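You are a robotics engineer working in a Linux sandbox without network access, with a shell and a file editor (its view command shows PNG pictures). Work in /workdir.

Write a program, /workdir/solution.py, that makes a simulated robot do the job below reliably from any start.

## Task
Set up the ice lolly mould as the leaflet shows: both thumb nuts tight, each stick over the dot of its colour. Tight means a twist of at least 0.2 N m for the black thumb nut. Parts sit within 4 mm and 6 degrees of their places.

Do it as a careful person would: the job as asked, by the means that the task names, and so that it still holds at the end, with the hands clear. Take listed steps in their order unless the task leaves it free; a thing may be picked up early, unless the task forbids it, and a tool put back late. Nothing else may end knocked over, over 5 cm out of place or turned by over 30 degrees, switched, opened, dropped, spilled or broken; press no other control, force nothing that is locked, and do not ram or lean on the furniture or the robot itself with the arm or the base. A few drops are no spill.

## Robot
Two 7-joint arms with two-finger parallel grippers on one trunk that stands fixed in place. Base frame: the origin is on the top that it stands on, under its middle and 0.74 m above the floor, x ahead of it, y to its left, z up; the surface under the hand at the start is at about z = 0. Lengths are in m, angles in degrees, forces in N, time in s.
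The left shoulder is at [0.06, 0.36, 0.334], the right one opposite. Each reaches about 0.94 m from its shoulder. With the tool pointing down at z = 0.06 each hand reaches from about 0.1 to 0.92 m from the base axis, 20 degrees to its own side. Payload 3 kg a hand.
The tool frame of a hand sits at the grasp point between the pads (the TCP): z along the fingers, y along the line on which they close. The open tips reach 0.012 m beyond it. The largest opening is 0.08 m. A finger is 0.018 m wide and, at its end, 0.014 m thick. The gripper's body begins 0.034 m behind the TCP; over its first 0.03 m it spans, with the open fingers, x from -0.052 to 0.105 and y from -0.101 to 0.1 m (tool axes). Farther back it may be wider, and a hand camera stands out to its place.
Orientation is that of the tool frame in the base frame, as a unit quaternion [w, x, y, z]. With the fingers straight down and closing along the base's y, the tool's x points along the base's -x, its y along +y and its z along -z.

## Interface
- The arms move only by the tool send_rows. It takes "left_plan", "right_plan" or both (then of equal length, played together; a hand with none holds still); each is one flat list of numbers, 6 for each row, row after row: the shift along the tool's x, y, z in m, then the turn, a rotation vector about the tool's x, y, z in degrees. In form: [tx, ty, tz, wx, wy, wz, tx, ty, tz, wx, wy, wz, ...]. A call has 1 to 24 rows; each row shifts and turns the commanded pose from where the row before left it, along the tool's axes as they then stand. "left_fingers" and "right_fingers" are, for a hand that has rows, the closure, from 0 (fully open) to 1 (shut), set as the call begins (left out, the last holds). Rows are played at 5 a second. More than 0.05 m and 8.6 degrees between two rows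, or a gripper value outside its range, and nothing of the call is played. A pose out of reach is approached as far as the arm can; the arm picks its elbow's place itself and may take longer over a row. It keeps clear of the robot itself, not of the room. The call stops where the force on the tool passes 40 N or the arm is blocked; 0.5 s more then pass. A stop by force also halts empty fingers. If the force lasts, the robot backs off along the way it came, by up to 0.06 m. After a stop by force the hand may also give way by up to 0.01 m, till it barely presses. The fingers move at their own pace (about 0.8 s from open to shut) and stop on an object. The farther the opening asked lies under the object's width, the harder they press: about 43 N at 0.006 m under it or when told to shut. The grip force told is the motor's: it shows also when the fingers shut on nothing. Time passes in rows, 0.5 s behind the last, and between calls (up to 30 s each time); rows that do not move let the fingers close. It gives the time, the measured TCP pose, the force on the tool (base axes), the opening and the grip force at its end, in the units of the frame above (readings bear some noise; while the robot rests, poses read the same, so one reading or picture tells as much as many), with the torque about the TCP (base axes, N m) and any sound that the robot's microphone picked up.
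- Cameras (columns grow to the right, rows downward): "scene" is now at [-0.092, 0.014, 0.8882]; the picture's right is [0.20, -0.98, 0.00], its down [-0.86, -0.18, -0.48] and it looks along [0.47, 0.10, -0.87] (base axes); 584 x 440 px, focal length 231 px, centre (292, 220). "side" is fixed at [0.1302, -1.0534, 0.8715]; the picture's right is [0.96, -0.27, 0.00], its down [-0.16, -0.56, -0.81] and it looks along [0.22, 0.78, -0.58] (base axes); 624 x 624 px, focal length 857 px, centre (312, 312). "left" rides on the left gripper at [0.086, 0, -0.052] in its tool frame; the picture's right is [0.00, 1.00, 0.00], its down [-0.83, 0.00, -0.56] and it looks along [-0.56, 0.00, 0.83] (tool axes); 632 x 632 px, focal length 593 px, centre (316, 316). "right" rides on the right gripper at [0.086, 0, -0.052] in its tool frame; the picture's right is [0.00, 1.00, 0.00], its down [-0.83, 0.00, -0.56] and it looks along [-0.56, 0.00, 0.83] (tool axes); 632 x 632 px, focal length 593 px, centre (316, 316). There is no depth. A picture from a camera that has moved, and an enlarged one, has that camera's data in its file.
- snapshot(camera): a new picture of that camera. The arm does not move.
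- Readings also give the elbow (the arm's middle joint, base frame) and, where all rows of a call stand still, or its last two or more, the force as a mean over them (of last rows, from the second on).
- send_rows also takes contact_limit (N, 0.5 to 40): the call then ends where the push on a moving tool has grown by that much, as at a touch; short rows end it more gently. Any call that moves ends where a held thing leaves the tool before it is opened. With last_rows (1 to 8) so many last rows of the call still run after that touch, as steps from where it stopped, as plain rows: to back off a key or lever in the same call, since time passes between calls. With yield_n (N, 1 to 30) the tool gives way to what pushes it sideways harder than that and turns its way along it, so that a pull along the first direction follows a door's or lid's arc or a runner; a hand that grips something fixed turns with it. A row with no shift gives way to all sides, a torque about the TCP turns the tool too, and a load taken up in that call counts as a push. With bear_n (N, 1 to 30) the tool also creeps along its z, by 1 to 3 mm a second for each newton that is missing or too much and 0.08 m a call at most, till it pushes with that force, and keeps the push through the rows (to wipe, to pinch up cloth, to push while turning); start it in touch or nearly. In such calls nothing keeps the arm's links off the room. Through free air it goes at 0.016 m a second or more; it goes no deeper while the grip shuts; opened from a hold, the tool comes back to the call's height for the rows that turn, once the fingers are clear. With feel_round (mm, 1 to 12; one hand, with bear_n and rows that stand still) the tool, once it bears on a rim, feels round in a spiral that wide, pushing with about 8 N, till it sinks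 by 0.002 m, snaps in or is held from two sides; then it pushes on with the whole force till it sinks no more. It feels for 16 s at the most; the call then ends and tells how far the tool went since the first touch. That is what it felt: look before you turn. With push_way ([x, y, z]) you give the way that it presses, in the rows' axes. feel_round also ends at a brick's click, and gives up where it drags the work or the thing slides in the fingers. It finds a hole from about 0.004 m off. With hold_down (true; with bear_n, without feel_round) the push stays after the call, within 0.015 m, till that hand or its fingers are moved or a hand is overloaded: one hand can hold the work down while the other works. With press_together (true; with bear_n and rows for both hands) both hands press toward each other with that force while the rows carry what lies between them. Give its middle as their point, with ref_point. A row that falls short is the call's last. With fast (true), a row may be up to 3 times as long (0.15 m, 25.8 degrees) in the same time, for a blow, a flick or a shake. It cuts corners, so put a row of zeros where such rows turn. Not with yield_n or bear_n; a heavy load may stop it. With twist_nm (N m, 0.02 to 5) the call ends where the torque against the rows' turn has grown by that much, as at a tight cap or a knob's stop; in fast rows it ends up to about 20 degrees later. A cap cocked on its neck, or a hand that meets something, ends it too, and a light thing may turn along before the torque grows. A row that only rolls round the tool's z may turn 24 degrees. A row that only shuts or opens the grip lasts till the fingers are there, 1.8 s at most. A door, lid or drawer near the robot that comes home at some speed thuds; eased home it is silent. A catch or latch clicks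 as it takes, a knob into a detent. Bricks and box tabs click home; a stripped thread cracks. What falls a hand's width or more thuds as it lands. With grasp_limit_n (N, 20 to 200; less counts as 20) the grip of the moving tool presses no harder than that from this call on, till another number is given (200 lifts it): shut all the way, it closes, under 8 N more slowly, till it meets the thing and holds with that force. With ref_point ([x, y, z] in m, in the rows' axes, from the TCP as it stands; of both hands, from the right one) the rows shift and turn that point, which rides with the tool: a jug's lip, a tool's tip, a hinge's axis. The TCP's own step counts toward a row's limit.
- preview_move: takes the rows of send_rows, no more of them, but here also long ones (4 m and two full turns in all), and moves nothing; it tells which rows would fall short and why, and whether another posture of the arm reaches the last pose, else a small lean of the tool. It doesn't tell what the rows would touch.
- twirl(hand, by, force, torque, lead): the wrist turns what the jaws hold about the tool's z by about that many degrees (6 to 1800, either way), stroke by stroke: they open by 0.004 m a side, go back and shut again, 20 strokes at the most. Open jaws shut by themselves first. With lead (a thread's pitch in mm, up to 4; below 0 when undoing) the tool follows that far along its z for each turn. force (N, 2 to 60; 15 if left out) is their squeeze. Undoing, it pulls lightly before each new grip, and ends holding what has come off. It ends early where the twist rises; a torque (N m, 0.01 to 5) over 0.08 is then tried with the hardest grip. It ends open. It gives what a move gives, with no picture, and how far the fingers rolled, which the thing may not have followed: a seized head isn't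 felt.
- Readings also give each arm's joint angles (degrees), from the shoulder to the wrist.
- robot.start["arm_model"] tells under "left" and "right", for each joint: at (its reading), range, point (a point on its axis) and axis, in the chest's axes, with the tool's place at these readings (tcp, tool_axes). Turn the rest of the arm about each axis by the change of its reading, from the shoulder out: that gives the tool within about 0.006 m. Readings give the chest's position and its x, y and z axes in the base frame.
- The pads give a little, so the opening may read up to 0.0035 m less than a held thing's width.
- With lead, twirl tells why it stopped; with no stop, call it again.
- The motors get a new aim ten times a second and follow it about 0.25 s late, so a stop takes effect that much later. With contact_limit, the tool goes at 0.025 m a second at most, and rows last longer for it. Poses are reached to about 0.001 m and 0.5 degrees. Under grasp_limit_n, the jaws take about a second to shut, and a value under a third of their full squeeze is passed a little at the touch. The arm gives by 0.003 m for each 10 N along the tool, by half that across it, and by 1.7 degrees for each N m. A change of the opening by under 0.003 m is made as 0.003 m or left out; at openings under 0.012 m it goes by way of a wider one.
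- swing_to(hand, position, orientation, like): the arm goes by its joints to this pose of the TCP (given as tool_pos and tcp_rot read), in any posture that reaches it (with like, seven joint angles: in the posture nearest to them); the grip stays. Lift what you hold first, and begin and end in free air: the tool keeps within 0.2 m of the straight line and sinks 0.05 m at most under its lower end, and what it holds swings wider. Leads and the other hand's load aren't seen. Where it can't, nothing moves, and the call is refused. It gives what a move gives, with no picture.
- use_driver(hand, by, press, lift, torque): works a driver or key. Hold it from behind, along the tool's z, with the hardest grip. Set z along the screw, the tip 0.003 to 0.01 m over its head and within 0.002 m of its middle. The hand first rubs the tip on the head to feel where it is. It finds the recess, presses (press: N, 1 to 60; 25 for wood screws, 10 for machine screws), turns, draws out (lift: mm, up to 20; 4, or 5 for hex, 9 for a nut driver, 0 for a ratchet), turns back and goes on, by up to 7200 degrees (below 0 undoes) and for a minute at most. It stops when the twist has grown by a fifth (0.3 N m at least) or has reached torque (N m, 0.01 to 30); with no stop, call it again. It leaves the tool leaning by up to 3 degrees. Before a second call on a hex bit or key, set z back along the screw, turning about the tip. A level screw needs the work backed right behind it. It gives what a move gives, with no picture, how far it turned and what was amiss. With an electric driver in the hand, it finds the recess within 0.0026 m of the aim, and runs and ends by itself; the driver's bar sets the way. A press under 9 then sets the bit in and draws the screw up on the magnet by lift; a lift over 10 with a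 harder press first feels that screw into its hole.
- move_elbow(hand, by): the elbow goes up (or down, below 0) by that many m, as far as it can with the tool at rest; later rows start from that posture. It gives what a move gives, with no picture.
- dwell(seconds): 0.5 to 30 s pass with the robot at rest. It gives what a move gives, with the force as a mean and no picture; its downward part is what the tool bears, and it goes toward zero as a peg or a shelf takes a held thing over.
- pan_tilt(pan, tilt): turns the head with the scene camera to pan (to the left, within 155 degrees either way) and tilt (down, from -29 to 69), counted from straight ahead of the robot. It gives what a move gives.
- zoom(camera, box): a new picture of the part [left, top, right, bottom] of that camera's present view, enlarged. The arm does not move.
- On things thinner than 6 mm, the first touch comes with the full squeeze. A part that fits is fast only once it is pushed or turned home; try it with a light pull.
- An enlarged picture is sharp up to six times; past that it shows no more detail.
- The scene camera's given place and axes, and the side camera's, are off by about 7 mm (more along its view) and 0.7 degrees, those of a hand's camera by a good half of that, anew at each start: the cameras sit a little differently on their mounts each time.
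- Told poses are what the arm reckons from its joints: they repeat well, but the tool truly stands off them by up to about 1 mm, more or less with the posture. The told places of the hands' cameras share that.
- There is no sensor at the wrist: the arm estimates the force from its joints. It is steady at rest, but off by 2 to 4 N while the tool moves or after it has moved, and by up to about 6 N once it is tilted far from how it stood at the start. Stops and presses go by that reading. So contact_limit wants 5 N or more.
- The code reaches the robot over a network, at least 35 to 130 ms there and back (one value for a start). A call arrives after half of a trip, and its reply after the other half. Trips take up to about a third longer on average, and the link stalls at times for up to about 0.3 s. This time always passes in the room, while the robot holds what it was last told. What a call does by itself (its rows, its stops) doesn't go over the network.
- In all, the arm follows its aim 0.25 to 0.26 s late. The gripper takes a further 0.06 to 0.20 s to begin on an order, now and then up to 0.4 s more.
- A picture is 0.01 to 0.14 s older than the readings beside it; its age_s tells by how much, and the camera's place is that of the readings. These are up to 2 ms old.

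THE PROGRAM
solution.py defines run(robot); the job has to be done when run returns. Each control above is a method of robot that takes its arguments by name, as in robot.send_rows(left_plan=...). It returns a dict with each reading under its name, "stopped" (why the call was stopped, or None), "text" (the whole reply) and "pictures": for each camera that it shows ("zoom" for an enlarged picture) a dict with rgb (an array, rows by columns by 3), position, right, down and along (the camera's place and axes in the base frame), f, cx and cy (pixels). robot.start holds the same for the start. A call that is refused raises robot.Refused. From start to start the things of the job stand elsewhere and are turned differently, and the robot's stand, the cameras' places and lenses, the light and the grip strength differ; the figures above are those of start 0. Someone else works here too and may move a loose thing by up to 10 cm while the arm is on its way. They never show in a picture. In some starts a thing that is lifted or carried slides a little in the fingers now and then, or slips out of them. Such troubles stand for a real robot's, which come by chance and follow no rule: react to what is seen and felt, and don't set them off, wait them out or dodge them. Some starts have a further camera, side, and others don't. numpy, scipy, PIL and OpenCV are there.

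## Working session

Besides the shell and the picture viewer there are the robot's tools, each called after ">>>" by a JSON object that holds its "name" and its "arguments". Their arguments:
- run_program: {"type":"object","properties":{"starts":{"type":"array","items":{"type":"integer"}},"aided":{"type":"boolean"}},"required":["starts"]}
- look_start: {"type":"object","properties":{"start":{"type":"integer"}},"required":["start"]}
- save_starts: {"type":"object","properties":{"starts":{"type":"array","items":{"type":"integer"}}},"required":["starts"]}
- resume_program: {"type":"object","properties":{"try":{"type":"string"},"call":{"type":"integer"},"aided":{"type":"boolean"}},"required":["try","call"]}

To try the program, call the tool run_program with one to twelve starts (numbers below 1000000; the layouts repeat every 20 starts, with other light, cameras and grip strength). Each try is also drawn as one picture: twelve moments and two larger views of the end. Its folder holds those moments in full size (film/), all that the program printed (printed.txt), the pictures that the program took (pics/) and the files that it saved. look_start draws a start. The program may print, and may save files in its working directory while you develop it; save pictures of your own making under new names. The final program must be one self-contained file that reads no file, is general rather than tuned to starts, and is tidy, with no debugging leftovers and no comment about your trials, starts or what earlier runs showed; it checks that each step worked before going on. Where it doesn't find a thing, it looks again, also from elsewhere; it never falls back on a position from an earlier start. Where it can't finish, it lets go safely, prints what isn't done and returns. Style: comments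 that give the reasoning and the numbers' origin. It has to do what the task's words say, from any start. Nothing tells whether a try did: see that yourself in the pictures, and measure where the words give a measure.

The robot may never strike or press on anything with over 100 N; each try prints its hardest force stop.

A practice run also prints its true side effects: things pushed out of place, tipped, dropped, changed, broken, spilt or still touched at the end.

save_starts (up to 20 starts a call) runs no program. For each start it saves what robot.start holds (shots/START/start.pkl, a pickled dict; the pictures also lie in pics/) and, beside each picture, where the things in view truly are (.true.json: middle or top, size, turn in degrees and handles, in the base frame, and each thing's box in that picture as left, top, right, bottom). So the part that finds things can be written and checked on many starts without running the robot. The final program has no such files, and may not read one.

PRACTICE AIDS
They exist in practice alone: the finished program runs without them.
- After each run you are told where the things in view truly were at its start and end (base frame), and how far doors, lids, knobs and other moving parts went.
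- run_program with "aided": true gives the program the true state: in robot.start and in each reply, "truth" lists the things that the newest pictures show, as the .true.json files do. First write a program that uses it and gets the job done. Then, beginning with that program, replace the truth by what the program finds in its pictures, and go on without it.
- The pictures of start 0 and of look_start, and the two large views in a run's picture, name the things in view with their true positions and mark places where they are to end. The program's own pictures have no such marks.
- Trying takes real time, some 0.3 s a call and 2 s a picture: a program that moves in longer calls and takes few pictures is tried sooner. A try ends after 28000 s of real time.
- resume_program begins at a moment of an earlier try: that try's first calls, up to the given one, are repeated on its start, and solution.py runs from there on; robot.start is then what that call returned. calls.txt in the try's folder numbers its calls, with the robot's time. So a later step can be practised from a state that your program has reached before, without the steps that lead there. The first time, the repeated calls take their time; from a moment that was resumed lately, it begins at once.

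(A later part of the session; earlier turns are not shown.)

```bash
cd /workdir && ls && wc -l src/*.py && cat build.sh
```

```text
__pycache__
a.txt
b.txt
build.sh
cal7_avg0.npy
cal7_cam0.npy
cal7_cam1.npy
cal7_mix0.npy
cal7_mix1.npy
cal7_tool0.npy
dev.py
devlib.py
e1.py
e2.py
final.py
kin.py
lay.py
lg
ln
m2.py
main.py
meas.py
mont.py
off.py
pics
runs
shots
sol_dev.py
sol_nut.py
sol_stat.py
solution.py
src
start0
t1.py
t2.py
t3.py
t4.py
t4k.py
t5.py
t6.py
tr
tri.py
v
  241 src/p1_parts.py
  281 src/p2_vision.py
  232 src/p3_arm.py
  222 src/p4_plan.py
  297 src/p5_find.py
  334 src/p6_handle.py
  303 src/p7_job.py
 1910 total
#!/bin/bash
# main.py keeps the #DEV lines; final.py has none
cd /workdir; cat src/p*.py > main.py; python3 -m py_compile main.py; grep -v '#DEV' main.py > final.py; python3 -m py_compile final.py
```

```bash
cd /workdir && cat src/p1*.py
```

```text
"""Set up the ice lolly mould: cups, guide bar, thumb nuts, then the sticks.

There is no depth picture, so every thing is located by fitting the edges of its
known shape to the pictures.  The fits are under a millimetre wide, less than the
error of the arm and of the cameras' mounts; a part is therefore measured in the
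hand, in the same picture as the place where it goes, before it is lowered.
Lengths are in m, angles in degrees, poses are 4 x 4 matrices in the base frame.
"""
import contextlib
import functools
import itertools

import cv2
import numpy as np
from numpy.linalg import inv, norm
from scipy.optimize import linear_sum_assignment
from scipy.spatial.distance import cdist
from scipy.spatial.transform import Rotation
from dev import log, fmt, save  #DEV


# ---------------------------------------------------------------- geometry

def turn(axis, degrees):
    """Rotation matrices about axis 0, 1 or 2, one for each angle given."""
    a = np.radians(np.asarray(degrees, float))
    i, j = (axis + 1) % 3, (axis + 2) % 3
    R = np.zeros(a.shape + (3, 3))
    R[..., axis, axis] = 1
    R[..., i, i] = R[..., j, j] = np.cos(a)
    R[..., j, i], R[..., i, j] = np.sin(a), -np.sin(a)
    return R


def rigid(R, p):
    T = np.eye(4)
    T[:3, :3], T[:3, 3] = R, p
    return T


def pose(x=0.0, y=0.0, z=0.0, yaw=0.0, pitch=0.0, roll=0.0):
    return rigid(turn(2, yaw) @ turn(1, pitch) @ turn(0, roll), (x, y, z))


def nudge(six):
    """The pose for a shift and a rotation vector."""
    return rigid(Rotation.from_rotvec(six[3:], degrees=True).as_matrix(), six[:3])


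def rotvec(T):
    return Rotation.from_matrix(T[:3, :3]).as_rotvec(degrees=True)


def raised(T, dz):
    return pose(z=dz) @ T


def above(tool, height):
    """The tool raised in the plane of its pads, so that what lies between them stays so."""
    return pose(*height * unit((0, 0, 1) - tool[2, 1] * tool[:3, 1])) @ tool


def blend(A, B, t):
    """The pose at a share t of the straight way between two poses."""
    return pose(*t * (B - A)[:3, 3]) @ A @ nudge(np.r_[0, 0, 0, t * rotvec(inv(A) @ B)])


def apply(T, points):
    return np.asarray(points) @ T[:3, :3].T + T[:3, 3]


def apart(A, B):
    """Distance and angle between two poses."""
    return norm(A[:3, 3] - B[:3, 3]), norm(rotvec(inv(A) @ B))


def near(A, B, distance, angle):
    d, a = apart(A, B)
    return d <= distance and a <= angle


def tilt(T):
    return np.degrees(np.arccos(np.clip(T[2, 2], -1, 1)))


def heading(T):
    return np.degrees(np.arctan2(T[1, 0], T[0, 0]))


def level(T, z):
    """The same pose set upright at a height."""
    return pose(T[0, 3], T[1, 3], z, heading(T))


def grid(*axes):
    return np.stack(np.meshgrid(*axes, indexing="ij"), -1).reshape(-1, len(axes))


def unit(v):
    return v / (norm(v, axis=-1, keepdims=True) + 1e-12)


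def ring(hx, hy, corner, z, x=0.0, y=0.0):
    """A level rectangle with round corners, anticlockwise; hx and hy are half sizes."""
    points = []
    for quarter, (sx, sy) in enumerate([(1, 1), (-1, 1), (-1, -1), (1, -1)]):
        for a in np.radians(90 * quarter + np.linspace(0, 90, 6)):
            points.append((x + sx * (hx - corner) + corner * np.cos(a),
                           y + sy * (hy - corner) + corner * np.sin(a), z))
    return np.array(points)


def prism(hx, hy, corner, bottom, top, x=0.0, y=0.0, bevel=0.0):
    """The corners of an upright convex solid."""
    levels = [(0, bottom + bevel), (0, top - bevel)]
    if bevel:
        levels += [(bevel, bottom), (bevel, top)]
    return np.vstack([ring(hx - less, hy - less, max(corner - less, 0), z, x, y)
                      for less, z in levels])


def along(loop, spacing):
    """Evenly spaced points on a closed polygon, and its direction at each."""
    steps = np.roll(loop, -1, 0) - loop
    ends = np.cumsum(norm(steps, axis=1))
    count = max(12, int(ends[-1] / spacing))
    at = (np.arange(count) + 0.5) / count * ends[-1]
    side = np.searchsorted(ends, at)
    way = unit(steps[side])
    return loop[side] + steps[side] - way * (ends[side] - at)[:, None], way


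def skin(solid, spacing):
    """Points all over the box around a solid, for the checks of clearance."""
    low, high = solid.min(0), solid.max(0)
    p = grid(*(np.linspace(a, b, int(np.ceil((b - a) / spacing)) + 1) for a, b in zip(low, high)))
    return p[(np.isclose(p, low) | np.isclose(p, high)).any(1)]


# ---------------------------------------------------------------- the things
# All sizes are those of the product, measured in calibrated close pictures.

class Shape:
    """A kind of thing.

    key: the picture channel (see View.key) in which it stands out.
    solids: convex pieces; with outlined, their silhouette counts as an edge.
    rims: further edges, on faces that look up.  Seen from above, a rim has the
    high side of the key on its left, so holes run clockwise.
    """

    def __init__(self, name, key, solids, rims=(), outlined=True, spacing=0.008):
        self.name, self.key, self.solids = name, key, solids
        self.rims, self.outlined = rims, outlined
        self.corners = np.vstack(solids)
        self.box = np.array([self.corners.min(0), self.corners.max(0)])
        self.middle = self.box.mean(0)
        self.skin = np.vstack([skin(solid, spacing) for solid in solids])
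        self.depth = -self.box[0, 2]        # from the origin down to its foot


class Thing:
    def __init__(self, shape, where):
        self.shape, self.pose = shape, where
        self.seat = None        # index of its pocket, stud or slot, once it is there

    @property
    def centre(self):
        return apply(self.pose, self.shape.middle)

    def solids(self):
        return [apply(self.pose, solid) for solid in self.shape.solids]


PLACES = 0.036 * (np.arange(6) - 2.5)       # pockets, slots and dots along the frame
STUDS = (-0.126, 0.126)
DECK_Z, RIM_Z, BAR_Z, STUD_Z = 0.075, 0.091, 0.099, 0.111      # tops, over the table
DOT_Y, DOT_Z = 0.040, 0.060
BOARD_Z = 0.020                             # thickness of the tray and the cup holder
COLOURS = ("pink", "yellow", "green")       # in the leaflet's order, steps 5 to 7

# Origin on the table under its middle, x along its length.
FRAME = Shape(
    "frame", "any",
    [prism(0.14, 0.04, 0, 0, DECK_Z)]
    + [prism(0.009, 0.009, 0.009, DECK_Z, RIM_Z, x) for x in STUDS]
    + [prism(0.004, 0.004, 0.004, RIM_Z, STUD_Z, x) for x in STUDS]
    + [prism(0.016, 0.06, 0, 0, 0.005, x) for x in (-0.124, 0.124)],
    [ring(0.1399, 0.0399, 0, DECK_Z)]
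    + [ring(0.0124, 0.0233, 0.004, DECK_Z, x)[::-1] for x in PLACES],
    outlined=False, spacing=0.01)

# The parts have their origin in the middle of their top.
CUP_SOLIDS = [prism(0.0115, 0.0225, 0.008, -0.013, 0),
              prism(0.0145, 0.0255, 0.009, -0.016, -0.013),
              np.vstack([ring(0.0115, 0.0225, 0.008, -0.016), ring(0.008, 0.018, 0.006, -0.082)])]
CUP_MOUTH = ring(0.0106, 0.0219, 0.007, 0)
CUP = Shape("cup", "dark", CUP_SOLIDS, [CUP_MOUTH], outlined=False)
CUP_SIDE = Shape("cup", "any", CUP_SOLIDS)      # as it looks where its mouth doesn't show
BAR = Shape(
    "guide bar", "blue", [prism(0.14, 0.015, 0.004, -0.008, 0)],
    [ring(0.002, 0.0056, 0, 0, x)[::-1] for x in PLACES]
    + [ring(0.0045, 0.0045, 0.0045, 0, x)[::-1] for x in STUDS])
NUT = Shape("thumb nut", "dark", [prism(0.0134, 0.0134, 0.0134, -0.0104, 0),
                                  prism(0.007, 0.007, 0.007, -0.015, -0.0104)])
HANDLE = 0.041              # from a stick's top to the underside of its collar
STICKS = {colour: Shape(colour + " stick", colour,
                        [prism(0.00295, 0.00645, 0.0026, -0.040, 0, bevel=0.0012),
                         prism(0.00533, 0.0118, 0.0012, -HANDLE, -0.038, bevel=0.0006),
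                         prism(0.0012, 0.00475, 0.0005, -0.102, -0.040)])
          for colour in COLOURS}

COUNTS = {CUP: 6, BAR: 1, NUT: 2, **{stick: 2 for stick in STICKS.values()}}


def resting(shape, **turns):
    """The pose of a part that is turned like this and set on the table, over the origin."""
    T = pose(**turns) @ pose(*-shape.middle)
    return raised(T, -apply(T, shape.corners)[:, 2].min())


# How each part can come to rest, the handiest way first.  Flange and collar prop
# a lying cup and stick up by a few degrees.
RESTS = {CUP: [resting(CUP), resting(CUP, pitch=84.4), resting(CUP, roll=83.5), resting(CUP, pitch=180)],
         BAR: [resting(BAR), resting(BAR, roll=90)],
         NUT: [resting(NUT), resting(NUT, pitch=90), resting(NUT, pitch=180)],
         **{stick: [resting(stick, pitch=93.4)] for stick in STICKS.values()}}

TRAY = Shape("tray", "any", [prism(0.135, 0.15, 0.012, -BOARD_Z, 0)],
             [ring(0.135, 0.15, 0.012, 0)], outlined=False, spacing=0.012)
TRAY_SLOTS = list(itertools.product((-0.095, -0.035, 0.025), (0.02, 0.10)))
HOLDER = Shape("cup holder", "blue", [prism(0.135, 0.15, 0.012, -BOARD_Z, 0)], spacing=0.012)

# A board that leans back, as a stair of thin slabs; origin under its front edge.
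LEAFLET = Shape(
    "leaflet", "any",
    [np.array([(x, y, z) for y in (-0.21, 0.21) for z in (0.265 * t, 0.265 * (t + 0.1))
               for x in (z * 0.193 / 0.265, 0.2)]) for t in np.arange(10) / 10],
    outlined=False, spacing=0.03)
```

```bash
cd /workdir && cat src/p2*.py
```

```text
# ---------------------------------------------------------------- seeing

# Each key is high on its own colour and about zero or less on grey and on the others.
KEYS = {"dark": lambda r, g, b: -(r + g + b) / 3,
        "pink": lambda r, g, b: r - g,
        "yellow": lambda r, g, b: np.minimum(r, g) - b,
        "green": lambda r, g, b: g - np.maximum(r, b),
        "blue": lambda r, g, b: b - r}
# The share of a pixel's brightness that the key reaches on that colour, taken half
# way between the part itself and the beige table under a colour cast.
PURITY = {"pink": 0.38, "yellow": 0.33, "green": 0.2, "blue": 0.25}
# A step of the key (of 255) that is surely an edge and not grain.  Bare steel on
# the table ("any": all three colours, either way round) is the faintest.
STEP = {"any": 8, "dark": 20, "pink": 15, "yellow": 15, "green": 10, "blue": 10}


def pick(image, uv):
    """Bilinear samples of an image at a 2-d array of pixel positions."""
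    uv = uv.astype(np.float32)
    values = cv2.remap(image, uv[..., 0], uv[..., 1], cv2.INTER_LINEAR,
                       borderMode=cv2.BORDER_REPLICATE)
    return values.reshape(uv.shape[:2] + (-1,))


def within(uv, polygon, margin=0.0):
    """Which pixels lie in an anticlockwise convex polygon grown by the margin."""
    way = unit(np.roll(polygon, -1, 0) - polygon)
    inward = way[:, ::-1] * (1, -1)
    return (uv @ inward.T - (polygon * inward).sum(1) >= -margin).all(-1)


class View:
    """A picture, with the camera's pose; for a hand camera also the hand's state."""

    def __init__(self, picture, arm=None):
        self.rgb = cv2.GaussianBlur(np.asarray(picture["rgb"], np.float32), (0, 0), 0.7)
        self.f = picture["f"]
        self.centre = np.array([picture["cx"], picture["cy"]]) - 0.5     # to array indices
        self.size = np.array(self.rgb.shape[1::-1])
        axes = np.stack([picture["right"], picture["down"], picture["along"]], 1)
        self.told = rigid(Rotation.from_matrix(axes).as_matrix(), picture["position"])
        self.arm, self.keys, self.fingers = arm, {"any": self.rgb}, []
        self.held, self.load = None, []
        if arm:
            # The picture's axes have a digit more than the tool's quaternion.
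            self.tool = rigid((self.told @ inv(MOUNT))[:3, :3], arm.tool[:3, 3])
            self.fingers = [apply(self.tool, solid) for solid in finger_solids(arm.gap)]
            if arm.held:
                arm.held.pose = self.tool @ inv(arm.grasp)
                self.held, self.load = arm.held.shape, arm.held.solids()

    @property
    def camera(self):
        return self.tool @ self.arm.mount if self.arm else self.told

    def key(self, name):
        if name not in self.keys:
            key = KEYS[name](*cv2.split(self.rgb))
            # Against a stick, the differences among all other things must count for nothing.
            self.keys[name] = (key - PURITY[name] / 2 * self.rgb.max(2)).clip(0) if name in COLOURS else key
        return self.keys[name]

    def project(self, points):
        c = apply(inv(self.camera), points)
        return self.centre + self.f * c[..., :2] / np.maximum(c[..., 2:], 0.005)

    def shows(self, uv):
        return ((uv > 3) & (uv < self.size - 4)).all(-1)

    def hull(self, points):
        """Indices of the points on the silhouette, anticlockwise as seen."""
        rays = apply(inv(self.camera), points)
        ahead = unit(unit(rays).mean(0))       # a plane that has them all in front
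        right = unit(np.cross((0, 1, 0), ahead))
        flat = rays @ np.stack([right, np.cross(ahead, right)], 1) / (rays @ ahead)[:, None]
        return cv2.convexHull(flat.astype(np.float32), clockwise=True, returnPoints=False)[:, 0]

    def covered(self, points, solids, margin):
        """Which points are in line with one of the solids, grown by margin pixels."""
        eye = self.camera[:3, 3]
        rays = unit(points - eye)
        hit = np.zeros(points.shape[:-1], bool)
        for solid in solids:
            cone = solid[self.hull(solid)] - eye
            walls = unit(np.cross(np.roll(cone, -1, 0), cone))
            hit |= (rays @ walls.T > -margin / self.f).all(-1)
        return hit

    def colours(self, points):
        """The colours at those of the points that the picture shows."""
        uv = self.project(points)
        seen = self.shows(uv) & ~self.covered(points, self.fingers, 3)
        return pick(self.rgb, uv[None])[0][seen]

    def share(self, points, colour):
        """The share of all the points that are seen to have this colour."""
        rgb = self.colours(points)
        return np.sum(KEYS[colour](*rgb.T) > PURITY[colour] * (rgb.max(1) + 10)) / len(points)

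    def aspect(self, shape, where):
        """The shape as this camera has it: from under 20 degrees a cup's mouth is a sliver."""
        eye = unit(apply(inv(where), self.camera[:3, 3]))
        return CUP_SIDE if shape is CUP and (eye[2] < 0.34 or tilt(where) > 25) else shape

    def edges(self, shape, where, blockers=(), floor=-1):
        """Points (in the thing's own frame) and directions of the edges on show."""
        eye = apply(inv(where), self.camera[:3, 3])
        spacing = 5 * norm(eye) / self.f        # about five pixels
        found = [along(rim, spacing) for rim in shape.rims if eye[2] > rim[0, 2]]
        solids = [apply(where, solid) for solid in shape.solids] if shape.outlined else []
        for i, solid in enumerate(solids):
            points, ways = along(shape.solids[i][self.hull(solid)], spacing)
            free = ~self.covered(apply(where, points), solids[:i] + solids[i + 1:], 2)
            found.append((points[free], ways[free]))
        if not found:
            return np.zeros((2, 0, 3))
        points, ways = map(np.vstack, zip(*found))
        world = apply(where, points)
        blockers = [*self.fingers, *blockers, *(self.load if shape is not self.held else [])]
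        seen = self.shows(self.project(world)) & ~self.covered(world, blockers, 4)
        seen &= world[:, 2] > floor
        return points[seen], ways[seen]

    def normals(self, where, points, ways):
        """Pixel positions of edge points, and the directions to their high side."""
        uv = self.project(apply(where, points))
        way = unit(self.project(apply(where, points + 1e-4 * ways)) - uv)
        return uv, way[:, ::-1] * (1, -1)

    def steps(self, key, uv, normals, reach):
        """The key's step over two pixels, at each half pixel across each edge."""
        at = np.arange(-reach - 1.5, reach + 1.6, 0.5)
        profile = pick(self.key(key), uv[:, None] + normals[:, None] * at[:, None])
        step = profile[:, 4:] - profile[:, :-4]
        return at[2:-2], norm(step, axis=2) if key == "any" else step[..., 0]

    def snap(self, key, uv, normals, reach):
        """How far across each edge the picture has it, and whether it has one."""
        at, step = self.steps(key, uv, normals, reach)
        before, here, after = step[:, :-2], step[:, 1:-1], step[:, 2:]
        peaks = (here >= before) & (here > after) & (here > STEP[key])
        # Nearness counts for more than strength: highlights run beside many edges.
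        merit = peaks * np.sqrt(np.abs(here)) * np.exp(-(at[1:-1] / reach) ** 2)
        best = np.arange(len(uv)), merit.argmax(1)
        a, b, c = before[best], here[best], after[best]
        return at[1:-1][best[1]] + 0.25 * (a - c) / np.minimum(a - 2 * b + c, -1e-3), peaks[best]

    def slide(self, key, uv, normals, reach):
        """The shift of all the edges together that lays most of them on edges."""
        at, step = self.steps(key, uv, normals, 1.5 * reach)
        strength = np.tanh(step / (2 * STEP[key])).clip(0).astype(np.float32)
        strength = cv2.blur(cv2.dilate(strength, np.ones((1, 5))), (5, 1))
        span = np.linspace(-reach, reach, 2 * int(min(reach, 20)) + 1)
        shifts = grid(span, span)
        index = np.rint((shifts @ normals.T - at[0]) * 2).astype(int)
        merit = strength[np.arange(len(uv)), index].mean(1)
        return shifts[np.argmax(merit - 0.05 * norm(shifts, axis=1) / reach)]


def settle(shape, views, place, slack, reach, blockers=(), floor=-1):
    """Find the numbers for which place(numbers) lays the shape's edges on the pictures'.

    slack is how far each number may be expected to stray from zero, reach how many
    pixels the edges may be off.  Also returns the share of the edges that were found.
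    """
    slack = np.asarray(slack, float)
    x = np.zeros(len(slack))
    aspects = [view.aspect(shape, place(x)) for view in views]
    for stage, span in enumerate((8, 6, 4, 3, 2, 2)):
        where, marks, wanted = place(x * slack), [], 0
        if stage in (0, 2):
            edges = [view.edges(shape, where, blockers, floor) for view, shape in zip(views, aspects)]
        for view, shape, (points, ways) in zip(views, aspects, edges):
            if len(points) < 8:
                continue
            uv, normals = view.normals(where, points, ways)
            if stage == 0:
                uv = uv + view.slide(shape.key, uv, normals, reach)
            across, seen = view.snap(shape.key, uv, normals, span)
            marks.append((view, points[seen], normals[seen], ((uv * normals).sum(1) + across)[seen]))
            wanted += len(points)
        if sum(len(mark[1]) for mark in marks) < 8:
            return place(0 * slack), 0.0

        def misses(x):
            where = place(x * slack)
            return np.concatenate([(view.project(apply(where, points)) * normals).sum(1) - aim
                                   for view, points, normals, aim in marks])

        for _ in range(3):
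            miss = misses(x)
            J = np.stack([(misses(x + 1e-3 * e) - miss) / 1e-3 for e in np.eye(len(x))], 1)
            # Stray edges are weighted down.  Neighbouring points err alike, so a
            # picture counts as 100 readings at the most, each good to half the span.
            weight = min(1, 100 * len(marks) / len(miss)) * 4 / (span ** 2 + (3 * miss) ** 2)
            x -= np.linalg.solve(J.T * weight @ J + np.eye(len(x)), J.T * weight @ miss + x)
    return place(x * slack), np.sum(np.abs(misses(x)) < 1.5) / wanted


def fit(shape, guess, views, slack, reach=15, blockers=(), floor=-1):
    """The pose near the guess that fits the views.  slack: x, y, z and the turns about
    them, in level axes that are headed like the thing."""
    axes = level(guess, guess[2, 3])
    rest = inv(axes) @ guess
    return settle(shape, views, lambda six: axes @ nudge(six) @ rest, slack, reach, blockers, floor)


def scan(view, shape, rest, yaws, count, blockers=(), around=None):
    """Search a picture for a thing that rests in the pose rest, shifted and turned.

    The picture is redrawn as a map at the thing's height, where its edges keep
    their size.  around: (x, y, half width) of the part to search, else the bench.
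    Returns up to count poses, the likeliest first.
    """
    loops = [apply(rest, rim) for rim in shape.rims if rest[2, 2] > 0.5]
    hulls = [apply(rest, solid) for solid in shape.solids if shape.outlined]
    hulls = [h[cv2.convexHull(h[:, :2].astype(np.float32), returnPoints=False)[:, 0]] for h in hulls]
    extent = norm(np.vstack(loops + hulls)[:, :2], axis=1).max()
    cell = 0.001 if extent < 0.12 else 0.002
    marks = [along(loop, 3 * cell) for loop in loops]
    for i, hull in enumerate(hulls):
        points, ways = along(hull, 4 * cell)
        free = np.ones(len(points), bool)
        for other in hulls[:i] + hulls[i + 1:]:
            free &= ~within(points[:, :2], other[::-1, :2])
        marks.append((points[free], ways[free]))
    points, ways = map(np.vstack, zip(*marks))
    height = points[:, 2].mean()

    low, high = np.array(BENCH)
    eye = view.camera[:3, 3]
    corners = (np.array([(0, 0), (0, 1), (1, 0), (1, 1)]) * view.size - view.centre) / view.f
    rays = np.c_[corners, np.ones(4)] @ view.camera[:3, :3].T
    if (rays[:, 2] < 0).all():
        foot = eye[:2] + rays[:, :2] * (height - eye[2]) / rays[:, 2:]
        low, high = np.maximum(low, foot.min(0)), np.minimum(high, foot.max(0))
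    if around is not None:
        low = np.maximum(low, np.array(around[:2]) - around[2])
        high = np.minimum(high, np.array(around[:2]) + around[2])
    nx, ny = ((high - low) / cell).astype(int)
    if min(nx, ny) < 1:
        return []
    pad = int(extent / cell) + 2
    gx, gy = np.meshgrid(np.arange(-pad, nx + pad), np.arange(-pad, ny + pad), indexing="ij")
    uv = view.project(np.stack([low[0] + cell * gx, low[1] + cell * gy, height + 0 * gx], -1))
    valid = np.zeros(view.size[::-1], np.float32)
    valid[3:-3, 3:-3] = 1
    for solid in [*view.fingers, *blockers]:
        if apply(inv(view.camera), solid)[:, 2].min() > 0.01:
            cv2.fillConvexPoly(valid, view.project(solid[view.hull(solid)]).astype(np.int32), 0)
    valid = pick(valid, uv)[..., 0] > 0.99

    # One map of edge strength for each of 16 directions.  An edge that runs the
    # wrong way counts against a match, so that print and clutter score nothing.
    slopes = np.stack(np.gradient(pick(view.key(shape.key), uv), axis=(0, 1)), -1)
    steepest = norm(slopes, axis=-1).argmax(-1)[..., None, None]
    slope = np.take_along_axis(slopes, steepest, 2)[:, :, 0]
    strength, facing = np.tanh(1.5 * norm(slope, axis=-1) / STEP[shape.key]) * valid, unit(slope)
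    maps = []
    for a in np.arange(16) * np.pi / 8:
        c = facing @ np.float32([np.cos(a), np.sin(a)])
        c = np.abs(c) if shape.key == "any" else c.clip(0)
        maps.append(cv2.blur(cv2.dilate(strength * (1.3 * c ** 4 - 0.3), np.ones((2, 2))), (2, 2),
                             anchor=(0, 0)))
    best, best_yaw = np.zeros((2, nx, ny), np.float32)
    for yaw in yaws:
        cells = np.rint(points @ turn(2, yaw)[:2].T / cell).astype(int) + pad
        inward = np.degrees(np.arctan2(ways[:, 1], ways[:, 0])) + 90 + yaw
        total = np.zeros((nx, ny), np.float32)
        for (i, j), k in zip(cells, np.rint(inward / 22.5).astype(int) % 16):
            total += maps[k][i:i + nx, j:j + ny]
        best_yaw[total > best] = yaw
        best = np.maximum(best, total)
    found = []
    while len(found) < count and best.max() > 0.25 * len(points):
        i, j = np.unravel_index(best.argmax(), best.shape)
        found.append(pose(low[0] + cell * i, low[1] + cell * j, 0, best_yaw[i, j]) @ rest)
        cv2.circle(best, (int(j), int(i)), int(0.018 / cell), 0, -1)
    return found
```

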